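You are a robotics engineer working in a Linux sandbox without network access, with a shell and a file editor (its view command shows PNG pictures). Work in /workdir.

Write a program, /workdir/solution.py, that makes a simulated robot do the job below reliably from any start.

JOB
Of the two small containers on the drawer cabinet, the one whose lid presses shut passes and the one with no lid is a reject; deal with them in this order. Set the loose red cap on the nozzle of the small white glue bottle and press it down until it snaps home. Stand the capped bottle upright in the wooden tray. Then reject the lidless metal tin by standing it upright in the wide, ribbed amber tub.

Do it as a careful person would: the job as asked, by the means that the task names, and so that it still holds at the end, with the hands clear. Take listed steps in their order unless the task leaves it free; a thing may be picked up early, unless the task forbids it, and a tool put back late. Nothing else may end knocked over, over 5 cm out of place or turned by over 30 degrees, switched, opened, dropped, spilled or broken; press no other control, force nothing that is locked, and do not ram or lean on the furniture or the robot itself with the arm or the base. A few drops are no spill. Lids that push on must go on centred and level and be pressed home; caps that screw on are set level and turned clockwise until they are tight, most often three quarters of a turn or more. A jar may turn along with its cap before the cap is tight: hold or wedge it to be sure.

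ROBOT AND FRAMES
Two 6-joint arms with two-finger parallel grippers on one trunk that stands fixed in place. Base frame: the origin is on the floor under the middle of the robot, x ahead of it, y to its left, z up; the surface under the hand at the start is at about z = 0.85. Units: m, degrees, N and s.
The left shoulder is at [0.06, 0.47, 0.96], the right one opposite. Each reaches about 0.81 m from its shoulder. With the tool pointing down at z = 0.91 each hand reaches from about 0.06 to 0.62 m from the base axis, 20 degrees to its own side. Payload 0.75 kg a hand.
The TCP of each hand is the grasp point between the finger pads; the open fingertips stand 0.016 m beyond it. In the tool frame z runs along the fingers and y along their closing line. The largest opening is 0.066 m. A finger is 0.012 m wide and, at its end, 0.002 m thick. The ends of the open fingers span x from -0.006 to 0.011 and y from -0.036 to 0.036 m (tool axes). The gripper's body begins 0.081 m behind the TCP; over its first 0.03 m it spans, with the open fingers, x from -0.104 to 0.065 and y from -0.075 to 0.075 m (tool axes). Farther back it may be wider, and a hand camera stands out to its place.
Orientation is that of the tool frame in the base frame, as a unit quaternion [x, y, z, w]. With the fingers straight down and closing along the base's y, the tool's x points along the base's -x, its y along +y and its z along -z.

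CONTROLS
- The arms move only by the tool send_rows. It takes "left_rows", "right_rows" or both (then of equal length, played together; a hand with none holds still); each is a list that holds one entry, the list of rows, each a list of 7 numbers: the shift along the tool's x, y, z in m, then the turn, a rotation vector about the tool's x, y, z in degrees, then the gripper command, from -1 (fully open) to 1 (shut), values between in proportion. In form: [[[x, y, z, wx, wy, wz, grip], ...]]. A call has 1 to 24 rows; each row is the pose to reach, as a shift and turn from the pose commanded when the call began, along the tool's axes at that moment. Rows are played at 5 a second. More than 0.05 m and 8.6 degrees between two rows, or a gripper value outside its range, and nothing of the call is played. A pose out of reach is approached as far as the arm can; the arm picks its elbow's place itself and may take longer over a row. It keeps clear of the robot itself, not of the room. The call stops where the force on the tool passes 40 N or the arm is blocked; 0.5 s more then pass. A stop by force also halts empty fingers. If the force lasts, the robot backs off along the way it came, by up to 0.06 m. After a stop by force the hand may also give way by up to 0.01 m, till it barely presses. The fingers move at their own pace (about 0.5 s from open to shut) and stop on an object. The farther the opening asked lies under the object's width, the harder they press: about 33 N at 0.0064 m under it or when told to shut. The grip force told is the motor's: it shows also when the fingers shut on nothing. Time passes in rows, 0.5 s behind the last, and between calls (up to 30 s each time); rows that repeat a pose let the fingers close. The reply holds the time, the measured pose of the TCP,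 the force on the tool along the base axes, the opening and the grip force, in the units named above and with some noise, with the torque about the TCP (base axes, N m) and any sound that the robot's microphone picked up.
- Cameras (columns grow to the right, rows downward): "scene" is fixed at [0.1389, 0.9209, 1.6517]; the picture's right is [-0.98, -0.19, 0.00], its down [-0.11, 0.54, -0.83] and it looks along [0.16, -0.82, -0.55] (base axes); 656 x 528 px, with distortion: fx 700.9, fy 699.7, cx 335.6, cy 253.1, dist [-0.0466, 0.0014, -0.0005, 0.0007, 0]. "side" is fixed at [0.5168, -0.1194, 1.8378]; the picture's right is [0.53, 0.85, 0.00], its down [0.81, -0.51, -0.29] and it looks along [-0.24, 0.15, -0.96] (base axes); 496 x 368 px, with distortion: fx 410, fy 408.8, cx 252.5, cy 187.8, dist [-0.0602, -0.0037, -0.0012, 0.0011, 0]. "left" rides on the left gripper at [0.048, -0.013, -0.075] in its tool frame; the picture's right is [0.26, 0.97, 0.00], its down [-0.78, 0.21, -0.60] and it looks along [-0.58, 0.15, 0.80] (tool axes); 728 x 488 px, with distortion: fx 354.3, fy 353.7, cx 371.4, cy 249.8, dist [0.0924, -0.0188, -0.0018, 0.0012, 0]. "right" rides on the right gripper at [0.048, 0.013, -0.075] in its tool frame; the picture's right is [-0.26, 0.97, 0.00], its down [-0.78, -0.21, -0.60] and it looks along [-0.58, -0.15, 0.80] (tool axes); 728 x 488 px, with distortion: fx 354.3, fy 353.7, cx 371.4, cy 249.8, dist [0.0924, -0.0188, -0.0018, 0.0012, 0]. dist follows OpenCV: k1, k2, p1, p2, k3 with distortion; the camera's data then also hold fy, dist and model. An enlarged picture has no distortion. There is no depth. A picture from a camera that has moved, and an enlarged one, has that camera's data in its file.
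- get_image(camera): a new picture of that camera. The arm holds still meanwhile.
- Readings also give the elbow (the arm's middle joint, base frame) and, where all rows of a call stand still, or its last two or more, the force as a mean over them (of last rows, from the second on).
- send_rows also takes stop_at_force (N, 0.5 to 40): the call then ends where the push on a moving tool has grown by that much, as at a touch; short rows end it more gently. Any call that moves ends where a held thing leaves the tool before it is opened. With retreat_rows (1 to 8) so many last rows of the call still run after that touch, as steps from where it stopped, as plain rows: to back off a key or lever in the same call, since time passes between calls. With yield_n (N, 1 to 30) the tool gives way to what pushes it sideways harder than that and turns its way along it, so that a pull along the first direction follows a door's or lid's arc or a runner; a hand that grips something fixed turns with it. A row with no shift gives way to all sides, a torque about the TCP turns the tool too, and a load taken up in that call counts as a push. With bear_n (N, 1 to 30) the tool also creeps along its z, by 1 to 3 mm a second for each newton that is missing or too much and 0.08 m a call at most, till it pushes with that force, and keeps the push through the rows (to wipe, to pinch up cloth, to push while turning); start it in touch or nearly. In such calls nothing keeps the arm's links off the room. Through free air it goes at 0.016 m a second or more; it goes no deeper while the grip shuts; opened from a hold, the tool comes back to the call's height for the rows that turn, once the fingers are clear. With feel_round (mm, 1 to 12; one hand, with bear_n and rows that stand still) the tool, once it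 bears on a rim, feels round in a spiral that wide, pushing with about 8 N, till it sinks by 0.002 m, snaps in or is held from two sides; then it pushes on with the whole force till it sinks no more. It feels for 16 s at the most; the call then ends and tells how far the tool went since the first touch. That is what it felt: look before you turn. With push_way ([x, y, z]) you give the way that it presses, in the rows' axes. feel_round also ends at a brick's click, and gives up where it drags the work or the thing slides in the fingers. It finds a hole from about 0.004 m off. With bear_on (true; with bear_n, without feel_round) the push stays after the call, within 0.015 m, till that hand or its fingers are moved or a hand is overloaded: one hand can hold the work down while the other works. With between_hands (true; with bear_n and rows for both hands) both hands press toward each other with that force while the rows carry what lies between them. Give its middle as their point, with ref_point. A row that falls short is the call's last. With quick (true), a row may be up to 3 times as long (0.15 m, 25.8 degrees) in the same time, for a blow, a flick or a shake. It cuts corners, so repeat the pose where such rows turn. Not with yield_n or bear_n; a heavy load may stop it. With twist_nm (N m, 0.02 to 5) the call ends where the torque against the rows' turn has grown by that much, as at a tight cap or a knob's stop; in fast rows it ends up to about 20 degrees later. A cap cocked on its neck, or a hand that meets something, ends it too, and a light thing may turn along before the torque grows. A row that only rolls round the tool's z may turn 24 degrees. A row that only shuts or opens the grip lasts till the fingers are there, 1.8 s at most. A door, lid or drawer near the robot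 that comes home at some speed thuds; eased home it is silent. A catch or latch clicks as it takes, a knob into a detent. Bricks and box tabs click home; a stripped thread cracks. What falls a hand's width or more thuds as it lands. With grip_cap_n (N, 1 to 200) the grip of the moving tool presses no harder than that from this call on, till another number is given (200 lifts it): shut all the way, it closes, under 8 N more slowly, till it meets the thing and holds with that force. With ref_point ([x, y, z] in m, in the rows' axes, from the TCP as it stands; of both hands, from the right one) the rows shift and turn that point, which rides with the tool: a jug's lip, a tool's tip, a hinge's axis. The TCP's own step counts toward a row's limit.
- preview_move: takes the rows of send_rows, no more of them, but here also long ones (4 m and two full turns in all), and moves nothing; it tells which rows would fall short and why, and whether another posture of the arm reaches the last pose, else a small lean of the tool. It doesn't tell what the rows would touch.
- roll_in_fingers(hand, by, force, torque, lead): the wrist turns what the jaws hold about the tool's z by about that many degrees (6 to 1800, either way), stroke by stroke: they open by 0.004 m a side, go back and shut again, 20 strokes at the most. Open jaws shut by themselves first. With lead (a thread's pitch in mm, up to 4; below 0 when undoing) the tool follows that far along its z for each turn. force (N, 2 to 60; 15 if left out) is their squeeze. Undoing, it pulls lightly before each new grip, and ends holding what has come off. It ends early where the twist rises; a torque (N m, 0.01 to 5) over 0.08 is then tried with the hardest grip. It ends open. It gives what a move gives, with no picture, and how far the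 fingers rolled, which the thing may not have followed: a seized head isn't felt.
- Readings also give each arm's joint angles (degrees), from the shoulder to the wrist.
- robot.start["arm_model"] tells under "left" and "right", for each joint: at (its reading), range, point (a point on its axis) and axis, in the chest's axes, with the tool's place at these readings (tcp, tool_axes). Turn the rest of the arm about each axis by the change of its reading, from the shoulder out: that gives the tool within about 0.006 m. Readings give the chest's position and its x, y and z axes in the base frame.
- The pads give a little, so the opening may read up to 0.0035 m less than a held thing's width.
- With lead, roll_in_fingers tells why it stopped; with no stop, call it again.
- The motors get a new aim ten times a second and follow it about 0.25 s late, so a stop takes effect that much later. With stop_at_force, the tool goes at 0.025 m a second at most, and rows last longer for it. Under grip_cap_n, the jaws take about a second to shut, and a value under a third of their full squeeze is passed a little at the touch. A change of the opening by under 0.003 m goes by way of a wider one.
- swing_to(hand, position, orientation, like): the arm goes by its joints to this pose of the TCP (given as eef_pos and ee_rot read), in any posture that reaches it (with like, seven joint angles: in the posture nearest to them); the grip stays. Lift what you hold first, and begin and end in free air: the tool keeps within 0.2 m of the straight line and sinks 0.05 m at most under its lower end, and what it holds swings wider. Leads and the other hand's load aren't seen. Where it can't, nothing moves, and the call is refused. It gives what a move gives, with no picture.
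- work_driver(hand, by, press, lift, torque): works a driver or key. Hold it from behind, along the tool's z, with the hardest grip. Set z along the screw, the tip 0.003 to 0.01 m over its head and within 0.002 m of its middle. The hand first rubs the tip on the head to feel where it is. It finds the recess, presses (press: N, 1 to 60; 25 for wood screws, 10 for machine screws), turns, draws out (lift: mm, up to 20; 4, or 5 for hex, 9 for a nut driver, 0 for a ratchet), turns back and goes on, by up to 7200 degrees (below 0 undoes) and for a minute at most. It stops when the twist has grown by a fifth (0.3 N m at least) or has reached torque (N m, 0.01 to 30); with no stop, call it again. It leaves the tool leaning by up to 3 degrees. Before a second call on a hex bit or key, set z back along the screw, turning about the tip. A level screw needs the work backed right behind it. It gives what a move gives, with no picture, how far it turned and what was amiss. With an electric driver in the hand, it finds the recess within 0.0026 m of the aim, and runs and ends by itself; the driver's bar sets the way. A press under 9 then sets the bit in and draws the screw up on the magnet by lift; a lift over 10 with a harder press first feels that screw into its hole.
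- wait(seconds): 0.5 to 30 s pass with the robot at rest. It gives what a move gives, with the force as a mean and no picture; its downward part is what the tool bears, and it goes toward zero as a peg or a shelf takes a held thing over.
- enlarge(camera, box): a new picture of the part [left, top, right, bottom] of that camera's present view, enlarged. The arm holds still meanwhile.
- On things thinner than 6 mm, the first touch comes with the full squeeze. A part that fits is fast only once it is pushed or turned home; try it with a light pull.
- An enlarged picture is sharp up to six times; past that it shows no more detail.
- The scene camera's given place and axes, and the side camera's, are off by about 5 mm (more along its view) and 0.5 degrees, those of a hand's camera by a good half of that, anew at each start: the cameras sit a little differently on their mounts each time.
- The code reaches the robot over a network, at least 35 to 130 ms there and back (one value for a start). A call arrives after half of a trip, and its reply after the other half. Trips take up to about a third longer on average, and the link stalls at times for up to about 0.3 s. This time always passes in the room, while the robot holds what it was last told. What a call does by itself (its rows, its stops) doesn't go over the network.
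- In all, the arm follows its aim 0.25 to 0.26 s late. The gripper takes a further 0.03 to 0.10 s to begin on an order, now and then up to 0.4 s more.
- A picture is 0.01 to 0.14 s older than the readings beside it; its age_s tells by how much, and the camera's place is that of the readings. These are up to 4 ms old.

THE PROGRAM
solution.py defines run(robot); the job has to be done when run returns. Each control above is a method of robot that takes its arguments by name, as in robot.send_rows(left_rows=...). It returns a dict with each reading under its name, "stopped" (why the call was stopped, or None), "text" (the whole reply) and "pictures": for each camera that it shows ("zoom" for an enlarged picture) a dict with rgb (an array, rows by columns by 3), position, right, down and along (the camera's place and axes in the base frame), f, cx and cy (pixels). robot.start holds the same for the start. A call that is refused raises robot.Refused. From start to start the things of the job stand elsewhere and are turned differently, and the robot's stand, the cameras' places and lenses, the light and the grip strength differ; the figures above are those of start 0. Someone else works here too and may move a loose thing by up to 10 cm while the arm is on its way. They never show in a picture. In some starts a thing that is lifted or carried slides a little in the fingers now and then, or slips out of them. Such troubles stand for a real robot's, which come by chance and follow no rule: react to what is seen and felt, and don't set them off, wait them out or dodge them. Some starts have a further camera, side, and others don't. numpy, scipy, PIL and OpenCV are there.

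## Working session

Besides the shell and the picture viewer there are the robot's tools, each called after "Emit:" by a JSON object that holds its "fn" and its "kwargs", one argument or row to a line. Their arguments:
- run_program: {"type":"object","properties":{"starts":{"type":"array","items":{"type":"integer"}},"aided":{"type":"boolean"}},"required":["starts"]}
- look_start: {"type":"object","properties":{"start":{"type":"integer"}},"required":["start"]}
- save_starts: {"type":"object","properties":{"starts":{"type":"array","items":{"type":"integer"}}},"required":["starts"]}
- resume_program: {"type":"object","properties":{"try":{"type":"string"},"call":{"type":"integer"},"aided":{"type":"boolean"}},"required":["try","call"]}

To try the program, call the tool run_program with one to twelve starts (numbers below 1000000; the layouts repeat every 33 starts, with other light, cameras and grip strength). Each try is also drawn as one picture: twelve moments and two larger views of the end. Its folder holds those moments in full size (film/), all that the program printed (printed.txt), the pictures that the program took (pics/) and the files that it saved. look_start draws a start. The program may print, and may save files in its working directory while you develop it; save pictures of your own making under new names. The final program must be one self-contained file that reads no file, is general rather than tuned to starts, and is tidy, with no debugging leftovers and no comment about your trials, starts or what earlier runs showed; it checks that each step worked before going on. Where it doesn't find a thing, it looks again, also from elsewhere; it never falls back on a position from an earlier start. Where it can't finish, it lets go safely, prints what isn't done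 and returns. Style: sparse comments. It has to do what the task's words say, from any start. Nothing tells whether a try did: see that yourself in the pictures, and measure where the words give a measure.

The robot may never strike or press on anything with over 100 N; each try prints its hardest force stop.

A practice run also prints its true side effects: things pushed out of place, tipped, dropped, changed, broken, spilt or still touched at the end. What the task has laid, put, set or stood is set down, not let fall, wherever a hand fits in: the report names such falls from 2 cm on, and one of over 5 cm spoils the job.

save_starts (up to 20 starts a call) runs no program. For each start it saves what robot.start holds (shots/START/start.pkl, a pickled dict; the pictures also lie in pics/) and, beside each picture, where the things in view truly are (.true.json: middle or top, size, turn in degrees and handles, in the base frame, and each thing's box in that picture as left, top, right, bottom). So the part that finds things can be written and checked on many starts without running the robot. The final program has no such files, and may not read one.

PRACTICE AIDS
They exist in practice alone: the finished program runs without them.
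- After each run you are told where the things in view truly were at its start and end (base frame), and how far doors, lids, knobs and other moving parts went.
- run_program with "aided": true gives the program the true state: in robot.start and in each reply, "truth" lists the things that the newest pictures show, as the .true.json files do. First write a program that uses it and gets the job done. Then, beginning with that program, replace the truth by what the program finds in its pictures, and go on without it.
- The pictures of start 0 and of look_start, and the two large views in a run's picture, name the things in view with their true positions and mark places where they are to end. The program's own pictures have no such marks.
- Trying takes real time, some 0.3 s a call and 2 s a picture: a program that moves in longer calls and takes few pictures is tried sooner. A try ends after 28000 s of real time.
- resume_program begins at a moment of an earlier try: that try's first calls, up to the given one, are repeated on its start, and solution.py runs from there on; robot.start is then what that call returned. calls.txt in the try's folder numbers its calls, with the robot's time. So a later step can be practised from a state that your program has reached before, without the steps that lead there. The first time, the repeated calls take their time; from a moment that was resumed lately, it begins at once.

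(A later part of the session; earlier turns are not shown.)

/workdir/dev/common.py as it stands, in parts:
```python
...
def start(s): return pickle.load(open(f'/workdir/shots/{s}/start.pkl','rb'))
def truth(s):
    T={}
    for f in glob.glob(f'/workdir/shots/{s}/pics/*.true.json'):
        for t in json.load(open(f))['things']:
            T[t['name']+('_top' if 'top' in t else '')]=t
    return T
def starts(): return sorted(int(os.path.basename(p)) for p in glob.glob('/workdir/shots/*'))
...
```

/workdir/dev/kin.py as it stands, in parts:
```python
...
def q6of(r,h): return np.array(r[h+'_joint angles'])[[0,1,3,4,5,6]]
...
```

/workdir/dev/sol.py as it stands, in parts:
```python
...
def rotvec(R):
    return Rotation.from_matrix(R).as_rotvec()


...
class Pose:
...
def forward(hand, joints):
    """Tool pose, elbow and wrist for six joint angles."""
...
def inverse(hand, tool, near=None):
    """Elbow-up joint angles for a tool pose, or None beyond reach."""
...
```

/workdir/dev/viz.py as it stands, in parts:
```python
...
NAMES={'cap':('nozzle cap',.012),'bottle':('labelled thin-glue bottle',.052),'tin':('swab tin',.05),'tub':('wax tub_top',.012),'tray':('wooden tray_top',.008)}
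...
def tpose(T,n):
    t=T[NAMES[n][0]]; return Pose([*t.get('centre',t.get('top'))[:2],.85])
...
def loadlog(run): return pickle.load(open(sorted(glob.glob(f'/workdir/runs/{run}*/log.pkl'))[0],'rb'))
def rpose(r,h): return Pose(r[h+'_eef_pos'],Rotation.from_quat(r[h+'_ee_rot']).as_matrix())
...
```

```bash
cd /workdir; cat src/b_shapes.py src/c_view.py src/d_search.py
```

```text
# ---------------------------------------------------------------- the things' shapes

class Round:
    """A solid of revolution about z, standing on z = 0; profile and rings are (r, z) in mm."""

    def __init__(self, name, profile, rings, skip=(0, 0)):
        self.name = name
        self.profile = np.array(profile, float) * MM
        self.rings = np.array(rings, float) * MM
        self.radius, self.height = self.profile.max(0)
        length = np.r_[0, np.cumsum(np.linalg.norm(np.diff(self.profile, axis=0), axis=1))]
        at = (np.arange(48) + 0.5) / 48 * length[-1]
        line = lambda s: np.c_[np.interp(s, length, self.profile[:, 0]), np.interp(s, length, self.profile[:, 1])]
        slope = unit(line(at + 0.2 * MM) - line(at - 0.2 * MM))
        keep = ~((line(at)[:, 1] > skip[0] * MM) & (line(at)[:, 1] < skip[1] * MM))
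        self.side, self.side_normal = line(at)[keep], np.c_[slope[:, 1], -slope[:, 0]][keep]

    def width_at(self, z):
        return np.interp(z, self.profile[:, 1], self.profile[:, 0])

    def distance(self, points):
        """Roughly how far points (own frame) lie outside the solid; negative inside."""
        r, z = np.hypot(points[..., 0], points[..., 1]), points[..., 2]
        out, over = r - self.width_at(z), np.maximum(z - self.height, -z)
        return np.where((out > 0) & (over > 0), np.hypot(out, over), np.maximum(out, over))

    def edges(self, eye):
        """Points on the outline and the rims as seen from eye, each with the normal of its plane of sight."""
        d, bearing = np.hypot(eye[0], eye[1]) + 1e-9, np.arctan2(eye[1], eye[0])
        (r, z), (nr, nz) = self.side.T, self.side_normal.T
        cos = (nr * r - nz * (eye[2] - z)) / (np.maximum(nr, 1e-6) * d)
        ok = np.abs(cos) < 0.98
        points, normals = [], []
        for s in (-1, 1):
            a = bearing + s * np.arccos(cos[ok])
            points.append(np.c_[r[ok] * np.cos(a), r[ok] * np.sin(a), z[ok]])
            normals.append(np.c_[nr[ok] * np.cos(a), nr[ok] * np.sin(a), nz[ok]])
        for radius, height in self.rings:
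            a = np.linspace(0, 2 * np.pi, int(np.clip(48 * radius / self.radius, 12, 48)), endpoint=False)
            ring = np.c_[radius * np.cos(a), radius * np.sin(a), np.full(len(a), height)]
            points.append(ring)
            normals.append(unit(np.cross(np.c_[-np.sin(a), np.cos(a), 0 * a], ring - eye)))
        return np.vstack(points), np.vstack(normals)

    def hull(self):
        a = np.linspace(0, 2 * np.pi, 12, endpoint=False)
        z = np.linspace(0, self.height, int(self.height / 0.015) + 2)
        r = self.width_at(z)[:, None]
        return np.stack([r * np.cos(a), r * np.sin(a), z[:, None] + 0 * a], -1).reshape(-1, 3)


class Tray:
    name, half, height, wall, floor = "tray", np.array([0.085, 0.105]), 0.05, 0.009, 0.008
    radius = 0.135

    def distance(self, points):
        side, z = np.abs(points[..., :2]) - self.half, points[..., 2]
        out = np.where(side.max(-1) > 0, np.linalg.norm(np.maximum(side, 0), axis=-1), side.max(-1))
        off, over = np.maximum(out, -out - self.wall), z - self.height
        walls = np.where((off > 0) & (over > 0), np.hypot(off, over), np.maximum(off, over))
        return np.minimum(walls, np.maximum(out, z - self.floor))

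    def edges(self, eye):
        points, ways = [], []
        t = np.linspace(-0.9, 0.9, 14)
        for (a, b), z in ((self.half, self.height - MM), (self.half - self.wall, self.height - MM), (self.half, 0)):
            for s in (-1, 1):
                points += [np.c_[t * a, s * b + 0 * t, z + 0 * t], np.c_[s * a + 0 * t, t * b, z + 0 * t]]
                ways += [np.tile([1, 0, 0], (14, 1)), np.tile([0, 1, 0], (14, 1))]
        points = np.vstack(points)
        return points, unit(np.cross(np.vstack(ways), points - eye))

    def hull(self):
        return block((-self.half[0], self.half[0]), (-self.half[1], self.half[1]), (0, self.height))


class Fingers:
    """The edges by which a hand's camera sees its own fingertips, in the tool frame."""
    radius, height = 0.03, 0.0
    CORNERS = np.array([[-17.5, 3.7, -29], [-3.5, 0, 16], [8.5, 0, 16], [8.5, 1.2, 16], [22.5, 12, -29]]) * MM

    def __init__(self, opening):
        t = np.linspace(0.08, 0.92, 12)[:, None]
        points, ways, outward = [], [], []
        for s in (-1, 1):
            corners = (self.CORNERS + [0, opening / 2, 0]) * [1, s, 1]
            for i, out in ((0, [-1, -s, 0]), (1, [0, -s, 1]), (3, [1, 0, 1])):
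                points.append(corners[i] + t * (corners[i + 1] - corners[i]))
                ways.append(np.tile(corners[i + 1] - corners[i], (12, 1)))
                outward.append(np.tile(out, (12, 1)))
        self.points, self.ways, self.outward = np.vstack(points), np.vstack(ways), np.vstack(outward)

    def distance(self, points):
        return np.ones(points.shape[:-1])

    def edges(self, eye):
        normals = unit(np.cross(self.ways, self.points - eye))
        return self.points, normals * np.sign((normals * self.outward).sum(1, keepdims=True))


CAP = Round("cap", [(5.8, 0), (5.8, 24)], [(5.8, 0), (5.8, 24)])
BOTTLE = Round("bottle", [(14.5, 0), (16.5, 3), (16.5, 42.4), (15.3, 48.1), (13.7, 53.8), (9.5, 61.6), (6.95, 66.6),
                          (6.5, 74.2), (3, 78.4), (1.4, 102)], [(16.5, 7.2), (16.5, 38.6), (1.4, 102)])
TIN = Round("tin", [(29.7, 0), (31.7, 3), (31.7, 100.3)], [(31.5, 2), (31, 100.3)])
TUB = Round("tub", [(91.5, 0), (91.8, 12), (90, 75), (87.3, 112), (84, 114.5)],
            [(91.5, 1), (91, 37.8), (89.5, 75), (87.3, 112), (75.7, 113.3)])
TRAY = Tray()


# ---------------------------------------------------------------- pictures

class View:
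    """An undistorted picture with its camera pose (x right, y down, z along)."""

    def __init__(self, picture, wood=None):
        rgb = picture["rgb"]
        self.f, self.centre = picture["f"], np.array([picture["cx"], picture["cy"]])
        self.size = np.array(rgb.shape[1::-1])
        self.open = np.ones(rgb.shape[:2], np.uint8)
        self.raw = np.array([[self.f, 0, self.centre[0]], [0, picture.get("fy", self.f), self.centre[1]], [0, 0, 1]])
        self.dist = np.array(picture.get("dist", np.zeros(5)), float)
        if self.dist.any():
            K = self.raw.copy()
            K[1, 1] = self.f
            maps = cv2.initUndistortRectifyMap(self.raw, self.dist, None, K, tuple(self.size), cv2.CV_32FC1)
            rgb = cv2.remap(rgb, *maps, cv2.INTER_CUBIC, borderMode=cv2.BORDER_REPLICATE)
            self.open = cv2.remap(self.open, *maps, cv2.INTER_NEAREST)
        self.rgb = rgb
        u, _, v = np.linalg.svd(np.c_[picture["right"], picture["down"], picture["along"]])
        self.pose = Pose(picture["position"], u @ v)
        log = np.log(cv2.GaussianBlur(rgb.astype(np.float32), (0, 0), 0.7) + 8)
        self.colour = np.dstack([log[..., 0] - log[..., 1], log[..., 2] - log[..., 1], log[..., 1]])
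        self.wood = self.wood_colour() if wood is None else wood

    def wood_colour(self):
        """Median colour of the bench top, against which all other colours are judged."""
        pixels = self.project(block(np.arange(0.3, 0.72, 0.004), np.arange(-0.4, 0.3, 0.004), (TABLE,)))
        c = self.sample(self.colour, pixels[self.sees(pixels)])
        c = c[(c[:, 2] > 4.3) & (c[:, 0] > 0.0) & (c[:, 0] < 0.3) & (c[:, 1] < -0.08) & (c[:, 1] > -0.45)]
        if len(c) < 100:
            return np.array([0.13, -0.21, 4.95])
        counts, a, b = np.histogram2d(c[:, 0], c[:, 1], 37, [(0, 0.37), (-0.45, -0.08)])
        i, j = np.unravel_index(cv2.GaussianBlur(counts, (0, 0), 1.5).argmax(), counts.shape)
        return np.median(c[np.hypot(c[:, 0] - a[i], c[:, 1] - b[j]) < 0.05], axis=0)

    def project(self, points):
        c = (points - self.pose.p) @ self.pose.R
        depth = c[..., 2:]
        return np.where(depth > 0.004, self.f * c[..., :2] / np.maximum(depth, 0.004) + self.centre, -1e4)

    def sample(self, image, pixels):
        flat = pixels.reshape(-1, 2).astype(np.float32)
        flat = np.pad(flat, ((0, -len(flat) % 512 or 512), (0, 0))).reshape(-1, 512, 2)
        out = cv2.remap(image, flat, None, cv2.INTER_LINEAR, borderMode=cv2.BORDER_REPLICATE)
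        return out.reshape(-1, *image.shape[2:])[:pixels.size // 2].reshape(*pixels.shape[:-1], *image.shape[2:])

    def sees(self, pixels):
        inside = ((pixels > 2) & (pixels < self.size - 3)).all(-1)
        at = np.clip(np.rint(pixels).astype(int), 0, self.size - 1)
        return inside & (self.open[at[..., 1], at[..., 0]] > 0)

    def hide(self, corners, margin):
        """Mask the convex body with these corners, grown by margin metres."""
        depth = (corners - self.pose.p) @ self.pose.axis
        front, back = corners[depth > 0.006], corners[depth <= 0.006]
        if not len(front):
            return
        da, db = depth[depth > 0.006][:, None], depth[depth <= 0.006][None]
        cut = front[:, None] + (back[None] - front[:, None]) * ((da - 0.005) / (da - db))[..., None]
        pixels = np.clip(self.project(np.vstack([front, cut.reshape(-1, 3)])), -2e4, 2e4)
        hull = cv2.convexHull(np.rint(pixels).astype(np.int32))
        cv2.fillConvexPoly(self.open, hull, 0)
        cv2.polylines(self.open, [hull], True, 0, int(np.clip(2 * margin * self.f / depth.max(), 1, 200)))

    def box_round(self, points):
        """The box in the camera's own picture that holds these points."""
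        c = (points - self.pose.p) @ self.pose.R
        c[:, :2] = np.clip(c[:, :2] / np.maximum(c[:, 2:], 0.01), -1.2, 1.2)
        c[:, 2] = 1
        pixels = cv2.projectPoints(c, np.zeros(3), np.zeros(3), self.raw, self.dist)[0][:, 0]
        low, high = pixels.min(0), pixels.max(0)
        half = np.minimum(np.maximum((high - low) / 2, self.size / 13), self.size / 2)
        middle = np.clip((low + high) / 2, half, self.size - half)
        return [int(v) for v in (*np.ceil(middle - half), *np.floor(middle + half))]

    def find_edges(self, pixels, normals, reach):
        """Offset along each normal of the likeliest colour edge within reach pixels, and its strength."""
        step = max(0.5, reach / 14)
        n = int(np.ceil(reach / step)) + 2
        across = np.arange(-n, n + 1) * step
        along = np.array([-2, -1, 0, 1, 2]) * min(max(0.8, step), 2.0)
        tangents = normals[:, ::-1] * [1, -1]
        at = (pixels[:, None, None] + across[None, :, None, None] * normals[:, None, None]
              + along[None, None, :, None] * tangents[:, None, None])
        strip = self.sample(self.colour, at).mean(2) * [2.5, 2.5, 1]
        k = 1 if step >= 0.9 else 2
        padded = np.pad(strip, ((0, 0), (k, k), (0, 0)), "edge")
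        jump = np.linalg.norm(padded[:, 2 * k:] - padded[:, :-2 * k], axis=2)
        left, mid, right = jump[:, :-2], jump[:, 1:-1], jump[:, 2:]
        merit = np.where((mid >= left) & (mid >= right), np.minimum(mid, 0.5), 0)
        best = (merit * np.exp(-0.5 * (across[1:-1] / (0.75 * reach)) ** 2)).argmax(1)
        i = np.arange(len(pixels))
        l, m, r = left[i, best], mid[i, best], right[i, best]
        offset = across[1:-1][best] + step * np.clip(0.5 * (l - r) / np.minimum(l - 2 * m + r, -1e-9), -1, 1)
        return offset, merit[i, best]


def hidden(points, eye, things):
    """Which points lie behind one of the (shape, pose) things as seen from eye."""
    out = np.zeros(len(points), bool)
    ways = unit(eye - points)
    for shape, pose in things:
        middle = pose([0, 0, shape.height / 2])
        span = np.hypot(shape.radius, shape.height / 2)
        far = ((middle - points) * ways).sum(1)[:, None] + np.linspace(-span, span, 48)
        way = pose.inv()(points[:, None] + far[..., None] * ways[:, None])
        out |= ((shape.distance(way) < -0.02 * shape.radius) & (far > 0.05 * span)).any(1)
    return out


def outline(view, shape, pose, others):
    """Visible model edges: points, their pixels and their normals in the picture."""
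    points, normals = shape.edges(pose.inv()(view.pose.p))
    points, normals = pose(points), unit((normals @ pose.R.T @ view.pose.R)[:, :2])
    pixels = view.project(points)
    own = ~hidden(points, view.pose.p, [(shape, pose)])
    keep = own & view.sees(pixels) & ~hidden(points, view.pose.p, others)
    return points[keep], pixels[keep], normals[keep], keep.sum() / max(own.sum(), 1)


class Fit:
    """A fitted pose; support is the share of the visible edges that the picture bears out."""

    def __init__(self, pose, support=0.0, seen=0.0, info=None):
        self.pose, self.support, self.seen, self.info, self.colour = pose, support, seen, info, 0.0

    @property
    def merit(self):
        return self.support * ramp(self.colour, 0, 0.6) * ramp(self.seen, 0.1, 0.6)


def refine(view, shape, pose, shift, lean, slack, others=(), pivot=None):
    """Fit a pose to the picture's edges from slack metres off; shift (m) and lean (degrees) are its 1-sigma freedom."""
    pivot = np.array([0, 0, shape.height / 2]) if pivot is None else pivot
    first, scale = pose, view.f / max((pose(pivot) - view.pose.p) @ view.pose.axis, 0.02)
    prior = np.diag(1 / np.r_[np.broadcast_to(shift, 3), np.radians(np.broadcast_to(lean, 3))] ** 2)
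    fine = float(np.clip(0.3 * MM * scale, 1.2, 3.0))
    for reach in np.r_[np.geomspace(max(slack * scale, 2 * fine), 2 * fine, 6), 2 * fine, 1.5 * fine]:
        points, pixels, normals, seen = outline(view, shape, pose, others)
        if len(points) < 12:
            return Fit(first)
        offset, strength = view.find_edges(pixels, normals, reach)
        c, centre = (points - view.pose.p) @ view.pose.R, pose(pivot)
        slope = view.f / c[:, 2:] * np.c_[normals, -(normals * c[:, :2]).sum(1) / c[:, 2]] @ view.pose.R.T
        J = np.c_[slope, np.cross(points - centre, slope)]
        done = np.r_[centre - first(pivot), rotvec(pose.R @ first.R.T)]
        trust, step = np.clip((strength - 0.02) / 0.12, 0, 1), np.zeros(6)
        for width in (1.5, 1.0, 0.7, 0.5):
            w = trust * np.maximum(1 - ((offset - J @ step) / (width * reach)) ** 2, 0) ** 2 / (0.4 * reach) ** 2
            info = (J.T * w) @ J + prior
            step = np.linalg.solve(info, J.T @ (w * offset) - prior @ done)
        pose = pose.turned(turn(step[3:]), centre).shifted(step[:3])
    close = np.abs(offset - J @ step) < 0.7 * fine
    return Fit(pose, float((close * np.clip((strength - 0.02) / 0.06, 0, 1)).mean()), seen, info)


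def ramp(x, low, high):
    return np.clip((x - low) / (high - low), 0, 1)


def likeness(view, shape):
    """How much each pixel has the colour of this thing."""
    red, blue, light = np.moveaxis(view.colour - view.wood.astype(np.float32), 2, 0)
    grey = 0.87 * blue - 0.5 * red
    if shape is CAP:
        return ramp(red + 0.8 * blue, 0.12, 0.35) * ramp(red, 0.1, 0.25)
    if shape is BOTTLE:
        return ramp(grey, 0.05, 0.15) * ramp(light, -0.8, -0.45)
    if shape is TIN:
        return ramp(grey, 0.02, 0.1) * (0.4 + 0.6 * ramp(-light, 0.1, 0.5))
    if shape is TUB:
        return ramp(red - blue, 0.1, 0.22) * (0.3 + 0.7 * np.maximum(ramp(-light, 0.2, 0.5), ramp(-blue - red, 0.03, 0.12)))
    return ramp(red, 0.04, 0.09) * ramp(blue + 1.6 * red, -0.06, 0.02) * ramp(light, -1.0, -0.6)


def colour_scores(view, shape, like, places, R):
    """For each place of the thing: its colour inside the outline less its colour just outside."""
    if shape is TRAY:
        inner = block(np.linspace(-0.07, 0.07, 4), np.linspace(-0.09, 0.09, 5), (0.02, 0.045))
        rim = np.linspace(-1, 1, 5)
        outer = np.vstack([block(rim * 0.07, (-0.135, 0.135), (0.025,)), block((-0.115, 0.115), rim * 0.09, (0.025,))])
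        inner, outer = places[:, None] + inner @ R.T, places[:, None] + outer @ R.T
    else:
        sight = unit(places + R[:, 2] * shape.height / 2 - view.pose.p)
        u = unit(np.cross(R[:, 2], sight))
        v, w = np.cross(sight, u), np.cross(R[:, 2], u)
        spots = lambda a: places[:, None] + a[:, :1] * u[:, None] + a[:, 1:2] * w[:, None] + a[:, 2:] * R[:, 2]
        r, h = shape.radius, shape.height
        ring = np.c_[np.cos(np.arange(12) * np.pi / 6), np.sin(np.arange(12) * np.pi / 6), np.zeros(12)]
        if shape is TIN:
            inner, outer = spots(np.vstack([0.8 * r * ring, 0.4 * r * ring[::2]]) + h * UP), spots(1.3 * r * ring + h * UP)
        else:
            z = np.linspace(0.42, 0.74, 5) * h if shape is BOTTLE else np.linspace(0.12, 0.9, 5) * h
            inner = spots(np.vstack([0.7 * shape.width_at(t) * ring[::2] + t * UP for t in z]))
            gap = 0.15 * r + 0.002 + 1.5 * np.linalg.norm(places.mean(0) - view.pose.p) / view.f
            ends = (r * np.abs(sight @ R[:, 2]) + gap)[:, None] * v
            outer = np.concatenate([spots(block((-r - gap, r + gap), (0,), z)), (places - ends)[:, None],
                                    (places + h * R[:, 2] + ends)[:, None]], axis=1)
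    means = []
    for points, least in ((inner, 0.6), (outer, 0.4)):
        pixels = view.project(points)
        seen = view.sees(pixels)
        means.append((view.sample(like, pixels) * seen).sum(1) / np.maximum(seen.sum(1), least * seen.shape[1]))
    return means[0] - 0.7 * means[1]


def search(view, shape, middle, spread, attitudes, shift, lean, others=(), plane=np.eye(3)[:2]):
    """Best fit of the thing with its middle within spread of a point of the plane; attitudes are its possible axes."""
    like = likeness(view, shape)
    step = min(max(0.22 * shape.radius, 0.002), 0.012)
    a, b = (np.arange(-s, s + step / 2, step) for s in np.broadcast_to(spread, 2))
    grid = (middle + a[:, None, None] * plane[0] + b[None, :, None] * plane[1]).reshape(-1, 3)
    if shape is CAP:
        near = view.sample(cv2.dilate(like, np.ones((9, 9))), view.project(grid)) > 0.3
    else:
        near = np.ones(len(grid), bool)
    guesses = []
    for R in attitudes:
        places, score = grid - R[:, 2] * shape.height / 2, np.zeros(len(grid))
        if near.any():
            score[near] = colour_scores(view, shape, like, places[near], R)
        smooth = cv2.GaussianBlur(score.reshape(len(a), len(b)), (0, 0), 0.8)
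        peaks = np.flatnonzero((smooth == maximum_filter(smooth, 7)).ravel() & (score > 0.2))
        guesses += [(score[k], Pose(places[k], R)) for k in peaks]
    best = Fit(None)
    for score, pose in sorted(guesses, key=lambda g: -g[0])[:4 + len(attitudes) // 3]:
        for slack in (0.2 * shape.radius + 0.003, 0.08 * shape.radius + 0.001):
            fit = refine(view, shape, pose, shift, lean, slack, others)
            fit.colour = colour_scores(view, shape, like, fit.pose.p[None], fit.pose.R)[0]
            if fit.merit > best.merit:
                best = fit
    return best


def find_fingers(view, tool, opening):
    """Where the camera sees its own open fingers, which are dark against whatever lies behind them."""
    fingers = Fingers(opening)
    points, normals = fingers.edges(tool.inv()(view.pose.p))
    normals = unit((normals @ tool.R.T @ view.pose.R)[:, :2])
    shifts = block(*[np.arange(-11, 11.1, 1) * MM] * 3)
    pixels = view.project(tool(points)[None] + shifts[:, None])
    light = view.colour[..., 2]
    step = np.clip(view.sample(light, pixels + 3 * normals) - view.sample(light, pixels - 3 * normals), -0.1, 0.5)
    shift = shifts[((step * view.sees(pixels)).mean(1) - 150 * (shifts ** 2).sum(1)).argmax()]
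    return refine(view, fingers, tool.shifted(shift), 0.004, 0.3, 0.0012)
```

```bash
cd /workdir; cat dev/common.py dev/kin.py dev/viz.py dev/build.sh; cat solution.py
```

```text
import json, pickle, glob, os, numpy as np, cv2
def start(s): return pickle.load(open(f'/workdir/shots/{s}/start.pkl','rb'))
def truth(s):
    T={}
    for f in glob.glob(f'/workdir/shots/{s}/pics/*.true.json'):
        for t in json.load(open(f))['things']:
            T[t['name']+('_top' if 'top' in t else '')]=t
    return T
def starts(): return sorted(int(os.path.basename(p)) for p in glob.glob('/workdir/shots/*'))
def sheet(ims,cols,name,w=None):
    if w: ims=[cv2.resize(i,(w,int(i.shape[0]*w/i.shape[1])),interpolation=cv2.INTER_AREA if w<i.shape[1] else cv2.INTER_CUBIC) for i in ims]
    H=max(i.shape[0] for i in ims); W=max(i.shape[1] for i in ims)
    rows=(len(ims)+cols-1)//cols
    S=np.zeros((rows*H,cols*W,3),np.uint8)
    for k,i in enumerate(ims): S[k//cols*H:k//cols*H+i.shape[0],k%cols*W:k%cols*W+i.shape[1]]=i
    cv2.imwrite(name,S[...,::-1])
def runpics(run):
    L=pickle.load(open(glob.glob(f'/workdir/runs/{run}*/log.pkl')[0],'rb'))
    return [(i,c,p) for i,(n,k,r,note) in enumerate(L) for c,p in r.get('pictures',{}).items()]
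import numpy as np, pickle, time
from scipy.spatial.transform import Rotation as Rot
SIGN={'left':-1,'right':1}
def rz(a): c,s=np.cos(a),np.sin(a); return np.array([[c,-s,0],[s,c,0],[0,0,1]])
def ry(a): c,s=np.cos(a),np.sin(a); return np.array([[c,0,s],[0,1,0],[-s,0,c]])
def rx(a): c,s=np.cos(a),np.sin(a); return np.array([[1,0,0],[0,c,-s],[0,s,c]])
UP=np.array([0.05955,0,0.3]); FORE=0.3; TOOL=0.1997
def shoulder(h): return np.array([0.06,-0.47*SIGN[h],0.96])
def fk(h,q,full=False):
    s=SIGN[h]; q=np.radians(q)
    R=rz(s*q[0])@ry(q[1]); e=shoulder(h)+R@UP
    R=R@ry(q[2]); w=e+R[:,2]*FORE
    R=R@rz(s*q[3])@ry(q[4])@rz(s*q[5])
    p=w+R[:,2]*TOOL
    return (p,R,e,w) if full else (p,R)
def ik(h,p,R):
    s=SIGN[h]; w=p-R[:,2]*TOOL-shoulder(h)
    a=np.arctan2(w[1],w[0]); r=np.hypot(w[0],w[1]); d=np.linalg.norm(w); L=np.linalg.norm(UP)
    if d>L+FORE-1e-4: return None
    b=np.arctan2(r,w[2]); u=b-np.arccos((L*L+d*d-FORE**2)/(2*L*d)); f=b+np.arccos((FORE**2+d*d-L*L)/(2*FORE*d))
    q2=u-np.arctan2(UP[0],UP[2])
    M=(rz(a)@ry(f)).T@R
    q5=np.arccos(np.clip(M[2,2],-1,1)); q4=np.arctan2(M[1,2],M[0,2]); q6=np.arctan2(M[2,1],-M[2,0])
    return np.degrees([s*a,q2,f-q2,s*q4,q5,s*q6])
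def q6of(r,h): return np.array(r[h+'_joint angles'])[[0,1,3,4,5,6]]
def pose(r,h): return np.array(r[h+'_eef_pos']),Rot.from_quat(r[h+'_ee_rot']).as_matrix()
def tool_R(yaw,tilt): return rz(np.radians(yaw))@ry(np.radians(180-tilt))
class Log:
    def __init__(s,robot): s.r=robot; s.log=[('start',{},robot.start,{})]; s.start=robot.start; s.Refused=robot.Refused; s.note={}
    def __getattr__(s,n):
        def f(**k):
            out=getattr(s.r,n)(**k); s.log.append((n,k,out,dict(s.note))); return out
        return f
    def save(s): pickle.dump(s.log,open('log.pkl','wb'))
class Arm:
    def __init__(s,robot,h):
        s.robot=robot; s.h=h; s.r=robot.start; s.p,s.R=pose(s.r,h); s.g=-1
    def rows(s,poses,g=None,**k):
        if g is not None: s.g=g
        rows=[[*map(float,s.R.T@(p-s.p)),*map(float,np.degrees(Rot.from_matrix(s.R.T@R).as_rotvec())),s.g] for p,R in poses]
        s.p,s.R=poses[-1]
        s.robot.note={'h':s.h,'p':s.p,'R':s.R}
        s.r=s.robot.send_rows(**{s.h+'_rows':[rows]},**k)
        if s.r['stopped']: print('STOP',s.r['stopped'])
        return s.r
    def line(s,p,R,hold=0,step=0.03,**k):
        v=Rot.from_matrix(s.R.T@R).as_rotvec(); n=int(max(1,np.ceil(np.linalg.norm(p-s.p)/step),np.ceil(np.degrees(np.linalg.norm(v))/7)))
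        P=[(s.p+(p-s.p)*t,s.R@Rot.from_rotvec(v*t).as_matrix()) for t in np.arange(1,n+1)/n]+[(p,R)]*hold
        for i in range(0,len(P),24): r=s.rows(P[i:i+24],**k)
        return r
    def joints(s,q,**k): return s.line(*fk(s.h,q),**k)
def project(pic,P):
    P=np.atleast_2d(P)-pic['position']; z=P@pic['along']; x=P@pic['right']/z; y=P@pic['down']/z
    if 'dist' in pic:
        k1,k2,p1,p2,k3=pic['dist']; r2=x*x+y*y; g=1+r2*(k1+r2*(k2+r2*k3))
        x,y=x*g+2*p1*x*y+p2*(r2+2*x*x),y*g+p1*(r2+2*y*y)+2*p2*x*y
    return np.c_[pic['f']*x+pic['cx'],pic.get('fy',pic['f'])*y+pic['cy']]
def zoom(robot,cam,pic,P,size):
    u,v=project(pic,P)[0]; s=size/2*pic['f']/((np.array(P)-pic['position'])@pic['along']); H,W=pic['rgb'].shape[:2]
    return robot.enlarge(camera=cam,box=[int(max(0,u-s)),int(max(0,v-s)),int(min(W,u+s)),int(min(H,v+s))])['pictures']['zoom']
def swing(a,p,R,**k):
    a.robot.note={'h':a.h,'p':p,'R':R}
    a.r=a.robot.swing_to(hand=a.h,position=[*map(float,p)],orientation=Rot.from_matrix(R).as_quat().tolist(),**k); a.p,a.R=np.array(p),R; return a.r
def things(r): return {t['name']+('_top' if 'top' in t else ''):np.array(t.get('centre',t.get('top'))) for t in r['truth']}
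from common import *
import sol
from sol import *
np.set_printoptions(precision=2,suppress=True,linewidth=200)
NAMES={'cap':('nozzle cap',.012),'bottle':('labelled thin-glue bottle',.052),'tin':('swab tin',.05),'tub':('wax tub_top',.012),'tray':('wooden tray_top',.008)}
SH={s.name:s for s in (CAP,BOTTLE,TIN,TUB,TRAY)}
def tpose(T,n):
    t=T[NAMES[n][0]]; return Pose([*t.get('centre',t.get('top'))[:2],.85])
def tdict(lst): return {t['name']+('_top' if 'top' in t else ''):t for t in lst}
def draw(view,items,k=1,crop=None,size=500,mask=True):
    im=view.rgb.copy(); o=np.zeros(2)
    if mask: im[view.open==0]=im[view.open==0]//2+np.array([0,0,70],np.uint8)
    if crop is not None:
        px=view.project(crop[1](crop[0].hull())); c=(px.min(0)+px.max(0))/2; h=np.ptp(px,axis=0).max()*.62+3; k=size/2/h; o=c-h
        im=cv2.warpAffine(im,np.array([[k,0,-k*o[0]],[0,k,-k*o[1]]]),(size,size),flags=cv2.INTER_CUBIC)
    elif k!=1: im=cv2.warpAffine(im,np.array([[k,0,0],[0,k,0]],float),tuple((view.size*k).astype(int)),flags=cv2.INTER_CUBIC)
    for sh,pose,*col in items:
        for u,v in (outline(view,sh,pose,[])[1]-o)*k: cv2.circle(im,(int(u*16),int(v*16)),18,col[0] if col else (0,255,0),-1,cv2.LINE_AA,4)
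    return im
def loadlog(run): return pickle.load(open(sorted(glob.glob(f'/workdir/runs/{run}*/log.pkl'))[0],'rb'))
def rpose(r,h): return Pose(r[h+'_eef_pos'],Rotation.from_quat(r[h+'_ee_rot']).as_matrix())
def mkview(r,cam,pic=None,wood=None):
    v=View(pic or r['pictures'][cam],wood)
    for h in SIDE:
        tool=rpose(r,h); own=h==cam
        for k,part in enumerate(hand_parts(h,r[h+'_gripper_width'])):
            if not own or k<2: v.hide(tool(part),0.002 if own else 0.004)
        if not own:
            for c,rad in zip(*arm_balls(h,np.array(r[h+'_joint angles'])[[0,1,3,4,5,6]])):
                v.hide(c+block(*[(-.55*rad,.55*rad)]*3),0)
    return v
class Group:
    name='group'
    def __init__(s,items): s.items=items; s.height=0; s.radius=1
    def edges(s,eye):
        P,N=[],[]
        for sh,pose in s.items:
            p,n=sh.edges(pose.inv()(eye)); p=pose(p); k=~hidden(p,eye,s.items)
            if sh is CAP: k&=np.arange(len(k))%3==0
            P.append(p[k]); N.append(n[k]@pose.R.T)
        return np.vstack(P),np.vstack(N)
    def distance(s,p): return np.ones(p.shape[:-1])
def camfit(v,items,tool,inits):
    """returns E with true tool = E * read tool"""
    G=Group(items); best=None
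    for E in inits:
        f=Fit(E.inv())
        dist=.2
        piv=v.pose([0,0,dist])
        for slack in (.012,):
            f=refine(v,G,f.pose,.015,4,slack,pivot=piv)
        if best is None or f.support>best.support: best=f
    best=refine(v,G,best.pose,.03,6,.003,pivot=piv)
    return best.pose.inv(),best.support
cd /workdir; cat src/[a-z]_*.py > dev/sol.py
import sys; sys.path.insert(0,'/workdir/dev')
from kin import *
import sol
np.set_printoptions(precision=2,suppress=True,linewidth=200)
def run(robot):
    robot=Log(robot)
    try:
        T=things(robot.start)
        A={h:Arm(robot,h) for h in ('left','right')}
        swing(A['left'],np.array([0.25,0.3,1.15]),tool_R(-30,0))
        for h,names in (('right',['labelled thin-glue bottle','nozzle cap','wooden tray_top']),('left',['labelled thin-glue bottle','swab tin','wax tub_top'])):
            a=A[h]
            for n in names:
                c=T[n].copy(); yaw=np.degrees(np.arctan2(*(c-shoulder(h))[[1,0]])); d=np.array([np.cos(np.radians(yaw)),np.sin(np.radians(yaw)),0])
                for tilt,dy in ((0,0),(15,-20),(30,15),(45,0),(25,0)):
                    R=tool_R(yaw+dy,tilt); p=np.array([c[0],c[1],0.995])-d*{'w':0.12}.get(n[0],0.02)-d*tilt*0.0012
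                    if ik(h,p,R) is None: print('skip',n,tilt); continue
                    a.line(p,R,hold=3); robot.wait(seconds=0.5)
                    robot.get_image(camera=h)
                    v=sol.View(robot.log[-1][2]['pictures'][h])
                    if n[0]!='w':
                        s={'l':.06,'n':.025,'s':.06}[n[0]]; w={'l':.025,'n':.02,'s':.04}[n[0]]
                        robot.enlarge(camera=h,box=v.box_round(c+sol.block((-w,w),(-w,w),(-s,s))))
            a.line(a.p+[0,0,.1],tool_R(yaw,30))
            swing(a,np.array([0.25,-0.3*SIGN[h],1.15]),tool_R(30*SIGN[h],0))
    finally: robot.save()
```

View /workdir/start0/pics/000_scene.png

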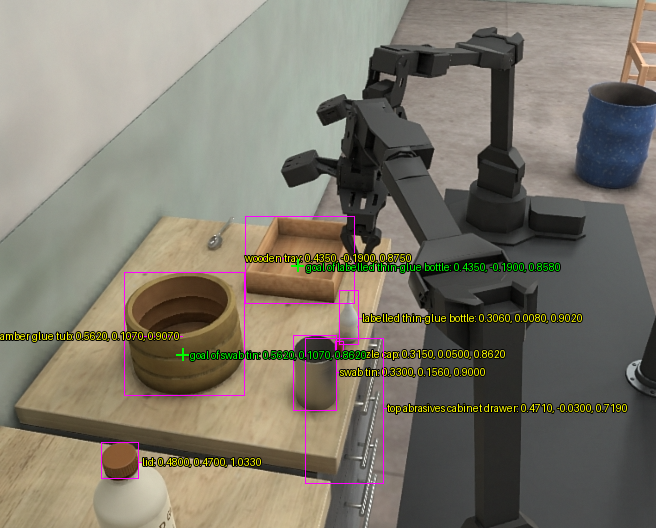

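View /workdir/start0/pics/000_right.png

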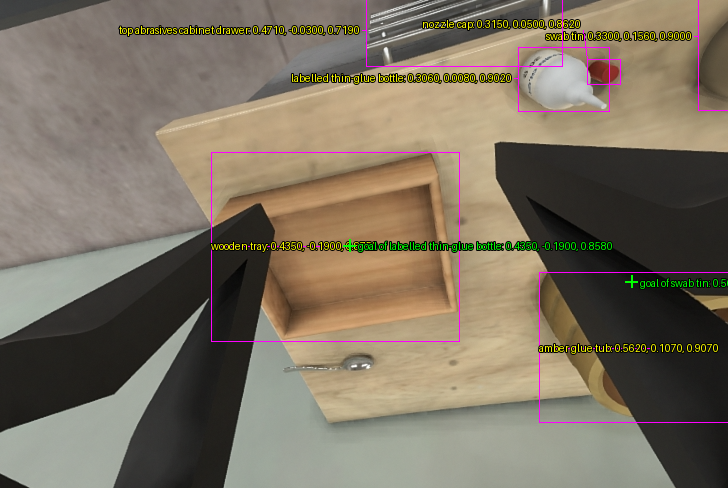

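```bash
cd /workdir; python - <<'E'
import re
s=open('src/b_shapes.py').read()
s=s.replace("[[-17.5, 3.7, -29], [-3.5, 0, 16], [8.5, 0, 16], [8.5, 1.2, 16], [22.5, 12, -29]]","[[-18.2, 4.3, -29], [-2.4, 0, 16], [7.4, 0, 16], [7.4, 2.4, 16], [16.6, 21.4, -29]]")
open('src/b_shapes.py','w').write(s)
E
sh dev/build.sh; cd dev; cat t_fing.py t_search.py; python - <<'E'
from viz import *
for s in starts():
    T=truth(s); st=start(s)
    print(s,' '.join(f"{n} {tpose(T,n).p[0]:.3f},{tpose(T,n).p[1]:+.3f}" for n in NAMES if NAMES[n][0] in T), list(st['pictures']), np.round(st['pictures']['scene']['position'],2))
E
```

```text
from viz import *
from scipy.optimize import least_squares
from scipy.sparse import lil_matrix
V=[]
for s in starts():
    d=start(s)
    for h in SIDE:
        v=View(d['pictures'][h]); V.append((v,rpose(d,h),d[h+'_gripper_width'],h,s))
def corners(t): return np.array([[-3.5-t[0]-45*t[1],45*t[2],-29],[-3.5-t[0],0,16],[8.5+t[0],0,16],[8.5+t[0]+t[6],t[3],16],[8.5+t[0]+t[6]+45*t[4],t[3]+45*t[5],-29]])*MM
th0=th=np.array([0,.31,.1,1.2,.31,.42,0]); Fingers.CORNERS=corners(th)
poses=[find_fingers(v,tool,w).pose for v,tool,w,h,s in V]; x=np.r_[th,np.concatenate([np.r_[(p.p-V[i][1].p)*1e3,0,0,0] for i,p in enumerate(poses)])]
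def posef(x,i): d=x[7+6*i:13+6*i]; return Pose(V[i][1].p+d[:3]*MM,turn(np.radians(d[3:]))@V[i][1].R)
for it,reach in enumerate((25,12,5,3)):
    Fingers.CORNERS=corners(x[:7]); M=[]
    for i,(v,tool,w,h,s) in enumerate(V):
        p=posef(x,i); P,N=Fingers(w).edges(p.inv()(v.pose.p)); m=unit((N@p.R.T@v.pose.R)[:,:2]); px=v.project(p(P))
        t=np.arange(-reach,reach+.1,.25); g=v.sample(cv2.GaussianBlur(v.rgb[...,1].astype(np.float32),(0,0),.7),px[:,None]+t[None,:,None]*m[:,None]); dg=g[:,4:]-g[:,:-4]
        j=dg.argmax(1); k=v.sees(px)&(dg.max(1)>18)&(g[np.arange(len(j)),np.maximum(j-12,0)]<65)
        M.append((px+m*t[2:-2][j][:,None],m,k))
    def res(x,parts=False):
        Fingers.CORNERS=corners(x[:7]); r=[]
        for i,((v,tool,w,h,s),(q,m,k)) in enumerate(zip(V,M)):
            d=x[7+6*i:13+6*i]; r.append(np.r_[((v.project(posef(x,i)(Fingers(w).points))-q)*m).sum(1)[k],d[:3]/3,d[3:]/.25])
        return r if parts else np.concatenate(r+[(x[:7]-th0)/[1,.1,.1,1,.1,.2,.3]])
    r=res(x,True); S=lil_matrix((sum(map(len,r))+7,len(x)),dtype=int); S[:,:7]=1; o=0
    for i,a in enumerate(r): S[o:o+len(a),7+6*i:13+6*i]=1; o+=len(a)
    x=least_squares(res,x,loss='soft_l1',f_scale=.7,jac_sparsity=S,x_scale='jac',max_nfev=40).x; print(x[:7],np.median(np.abs(res(x))))
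print(corners(x[:7])*1e3); Fingers.CORNERS=corners(x[:7])
O=np.array([V[i][1].R.T@x[7+6*i:10+6*i] for i in range(len(V))]); print(O[::2].mean(0),O[1::2].mean(0),O.std(0),np.abs(O).max(0),x[7:].reshape(-1,6)[:,3:].std(0))
F=[find_fingers(v,tool,w) for v,tool,w,h,s in V]; print(np.array([f.support for f in F]),np.abs([f.pose.p-posef(x,i).p for i,f in enumerate(F)]).max(0)*1e3)
sheet([draw(V[k][0],[(Fingers(V[k][2]),F[k].pose)],k=1.3,mask=False)[50:450] for k in np.argsort([f.support for f in F])[[0,30]]],2,'../v/a.png')
from viz import *; import time,sys
for cam in sys.argv[1:]:
  print(cam); t0=time.time()
  for s in starts():
    d=start(s); T=truth(s); v=mkview(d,cam); row=f'{s:2d}'; hand=cam in SIDE
    for n,sh in SH.items():
        att=[rot_z(a) for a in np.radians(np.arange(-90,90,15))] if n=='tray' else [np.eye(3)]
        f=search(v,sh,np.array([.5,-.05,.85+sh.height/2]),(.28,.42),att,[.02,.02,.012 if hand else .003],[3,3,10] if hand else [.3,.3,10])
        e=np.linalg.norm((f.pose.p-tpose(T,n).p)[:2])*1e3 if f.pose else -1
        row+=f' |{n} {e:4.0f}{"!" if e>30 and f.merit>.25 else " "} m{f.merit:.2f} s{f.support:.2f} c{f.colour:.2f}'
    print(row)
  print(time.time()-t0)
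0 cap 0.315,+0.050 bottle 0.306,+0.008 tin 0.330,+0.156 tub 0.562,+0.107 tray 0.435,-0.190 ['scene', 'right', 'left', 'side'] [0.14 0.92 1.65]
1 cap 0.414,+0.050 bottle 0.346,+0.005 tin 0.413,+0.187 tub 0.652,+0.137 tray 0.534,-0.190 ['scene', 'right', 'left', 'side'] [0.44 0.78 1.91]
2 cap 0.294,+0.000 bottle 0.463,-0.100 tin 0.346,+0.097 tub 0.506,+0.078 tray 0.414,-0.240 ['scene', 'right', 'left', 'side'] [0.52 0.34 1.7 ]
3 cap 0.307,+0.050 bottle 0.465,-0.032 tin 0.312,+0.154 tub 0.538,+0.137 tray 0.427,-0.190 ['scene', 'right', 'left', 'side'] [0.42 0.52 1.63]
4 cap 0.424,-0.050 bottle 0.362,-0.048 tin 0.316,+0.073 tub 0.550,+0.050 tray 0.544,-0.290 ['scene', 'right', 'left', 'side'] [0.1  0.81 1.75]
5 cap 0.319,+0.000 bottle 0.495,-0.096 tin 0.311,+0.109 tub 0.513,+0.044 tray 0.439,-0.240 ['scene', 'right', 'left', 'side'] [ 0.63 -0.52  1.68]
6 cap 0.410,+0.121 bottle 0.460,+0.107 tin 0.408,+0.227 tub 0.623,+0.109 tray 0.530,-0.119 ['scene', 'right', 'left', 'side'] [0.63 0.61 1.57]
7 cap 0.415,+0.000 bottle 0.487,-0.097 tin 0.445,+0.098 tub 0.673,+0.077 tray 0.535,-0.240 ['scene', 'right', 'left', 'side'] [ 0.1  -0.78  1.79]
8 cap 0.326,+0.000 bottle 0.306,-0.184 tin 0.313,+0.083 tub 0.508,+0.064 tray 0.446,-0.240 ['scene', 'right', 'left', 'side'] [ 0.56 -0.7   1.55]
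9 cap 0.360,+0.039 bottle 0.392,+0.110 tin 0.314,+0.151 tub 0.538,+0.130 tray 0.480,-0.201 ['scene', 'right', 'left', 'side'] [ 0.11 -0.69  1.5 ]
10 cap 0.410,-0.011 bottle 0.367,-0.056 tin 0.403,+0.120 tub 0.583,+0.066 tray 0.530,-0.251 ['scene', 'right', 'left', 'side'] [0.55 0.48 1.63]
11 cap 0.360,+0.022 bottle 0.438,+0.088 tin 0.357,+0.118 tub 0.603,+0.011 tray 0.480,-0.218 ['scene', 'right', 'left', 'side'] [ 0.57 -0.74  1.45]
12 cap 0.404,+0.000 bottle 0.324,-0.072 tin 0.303,+0.131 tub 0.545,+0.007 tray 0.524,-0.240 ['scene', 'right', 'left', 'side'] [ 0.66 -0.52  1.72]
13 cap 0.360,+0.039 bottle 0.310,+0.054 tin 0.317,+0.141 tub 0.517,+0.088 tray 0.480,-0.201 ['scene', 'right', 'left', 'side'] [ 0.29 -0.68  1.61]
14 cap 0.410,+0.103 bottle 0.577,+0.040 tin 0.377,+0.207 tub 0.560,+0.191 tray 0.530,-0.137 ['scene', 'right', 'left', 'side'] [ 0.66 -0.62  1.52]
15 cap 0.297,+0.000 bottle 0.370,-0.089 tin 0.305,+0.155 tub 0.547,+0.061 tray 0.417,-0.240 ['scene', 'right', 'left', 'side'] [0.58 0.35 1.71]
16 cap 0.472,+0.050 bottle 0.422,-0.070 tin 0.400,+0.172 tub 0.668,+0.154 tray 0.592,-0.190 ['scene', 'right', 'left', 'side'] [ 0.45 -0.62  1.64]
17 cap 0.412,+0.000 bottle 0.446,-0.074 tin 0.439,+0.117 tub 0.644,+0.035 tray 0.532,-0.240 ['scene', 'right', 'left', 'side'] [ 0.41 -0.75  1.51]
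18 cap 0.440,-0.050 bottle 0.432,-0.124 tin 0.407,+0.113 tub 0.650,+0.069 tray 0.560,-0.290 ['scene', 'right', 'left', 'side'] [0.58 0.41 1.68]
19 cap 0.426,+0.050 bottle 0.365,-0.028 tin 0.373,+0.195 tub 0.640,+0.160 tray 0.546,-0.190 ['scene', 'right', 'left', 'side'] [ 0.21 -0.66  1.56]
20 cap 0.311,+0.000 bottle 0.495,-0.078 tin 0.369,+0.162 tub 0.563,+0.095 tray 0.431,-0.240 ['scene', 'right', 'left', 'side'] [0.66 0.57 1.45]
21 cap 0.297,-0.050 bottle 0.446,-0.116 tin 0.302,+0.091 tub 0.478,+0.065 tray 0.417,-0.290 ['scene', 'right', 'left', 'side'] [0.35 1.14 2.  ]
22 cap 0.404,-0.100 bottle 0.365,-0.181 tin 0.348,+0.081 tub 0.565,-0.022 tray 0.524,-0.340 ['scene', 'right', 'left', 'side'] [0.61 0.34 1.7 ]
```

```bash
cd /workdir/dev; cat > t_stiff.py <<'E'
from viz import *
import kin
def jac(h,q):
    p=forward(h,q)[0]; J=[]
    for i in range(6):
        d=np.zeros(6); d[i]=1e-3; o=forward(h,q+d)[0]
        J.append(np.r_[o.p-p.p,rotvec(o.R@p.R.T)]/np.radians(1e-3))
    return np.array(J).T
for run in ('003','004','006_start1/','006_start15'):
    L=loadlog(run.rstrip('/')) if run!='006_start1/' else pickle.load(open('/workdir/runs/006_start1/log.pkl','rb'))
    D=[];Tq=[];Q=[]
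    for n,k,r,note in L:
        if n not in('send_rows','wait') or 'h' not in note: continue
        h=note['h']; q=kin.q6of(r,h); q=inverse(h,rpose(r,h),q); c=inverse(h,Pose(note['p'],note['R']),q)
        if c is None or q is None: continue
        D.append(c-q); Q.append(q); Tq.append(jac(h,q).T@np.r_[r[h+'_force'],r[h+'_wrist_torque']])
    D,Tq,Q=map(np.array,(D,Tq,Q)); print(run,len(D))
    for i in range(6):
        A=np.c_[D[:,i],np.ones(len(D))]; c=np.linalg.lstsq(A,Tq[:,i],rcond=None)[0]
        print(' joint',i,'Nm/deg',round(c[0],3),'zero at',round(-c[1]/c[0],2),'res',np.std(A@c-Tq[:,i]).round(3),'range',np.percentile(D[:,i],[3,25,50,75,97]))
print(L[5][2]['text']); print([k for k in L[5][2]]); 
for n,k,r,note in L[:12]: print(n,r['text'][:900] if n in('wait','send_rows') else '')
E
python t_stiff.py
```

```text
Traceback (most recent call last):
  File "/workdir/dev/t_stiff.py", line 10, in <module>
    L=loadlog(run.rstrip('/')) if run!='006_start1/' else pickle.load(open('/workdir/runs/006_start1/log.pkl','rb'))
      ~~~~~~~^^^^^^^^^^^^^^^^^
  File "/workdir/dev/viz.py", line 20, in loadlog
    def loadlog(run): return pickle.load(open(sorted(glob.glob(f'/workdir/runs/{run}*/log.pkl'))[0],'rb'))
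                                              ~~~~~~~~~~~~~~~~~~~~~~~~~~~~~~~~~~~~~~~~~~~~~~~~~~^^^
IndexError: list index out of range
```

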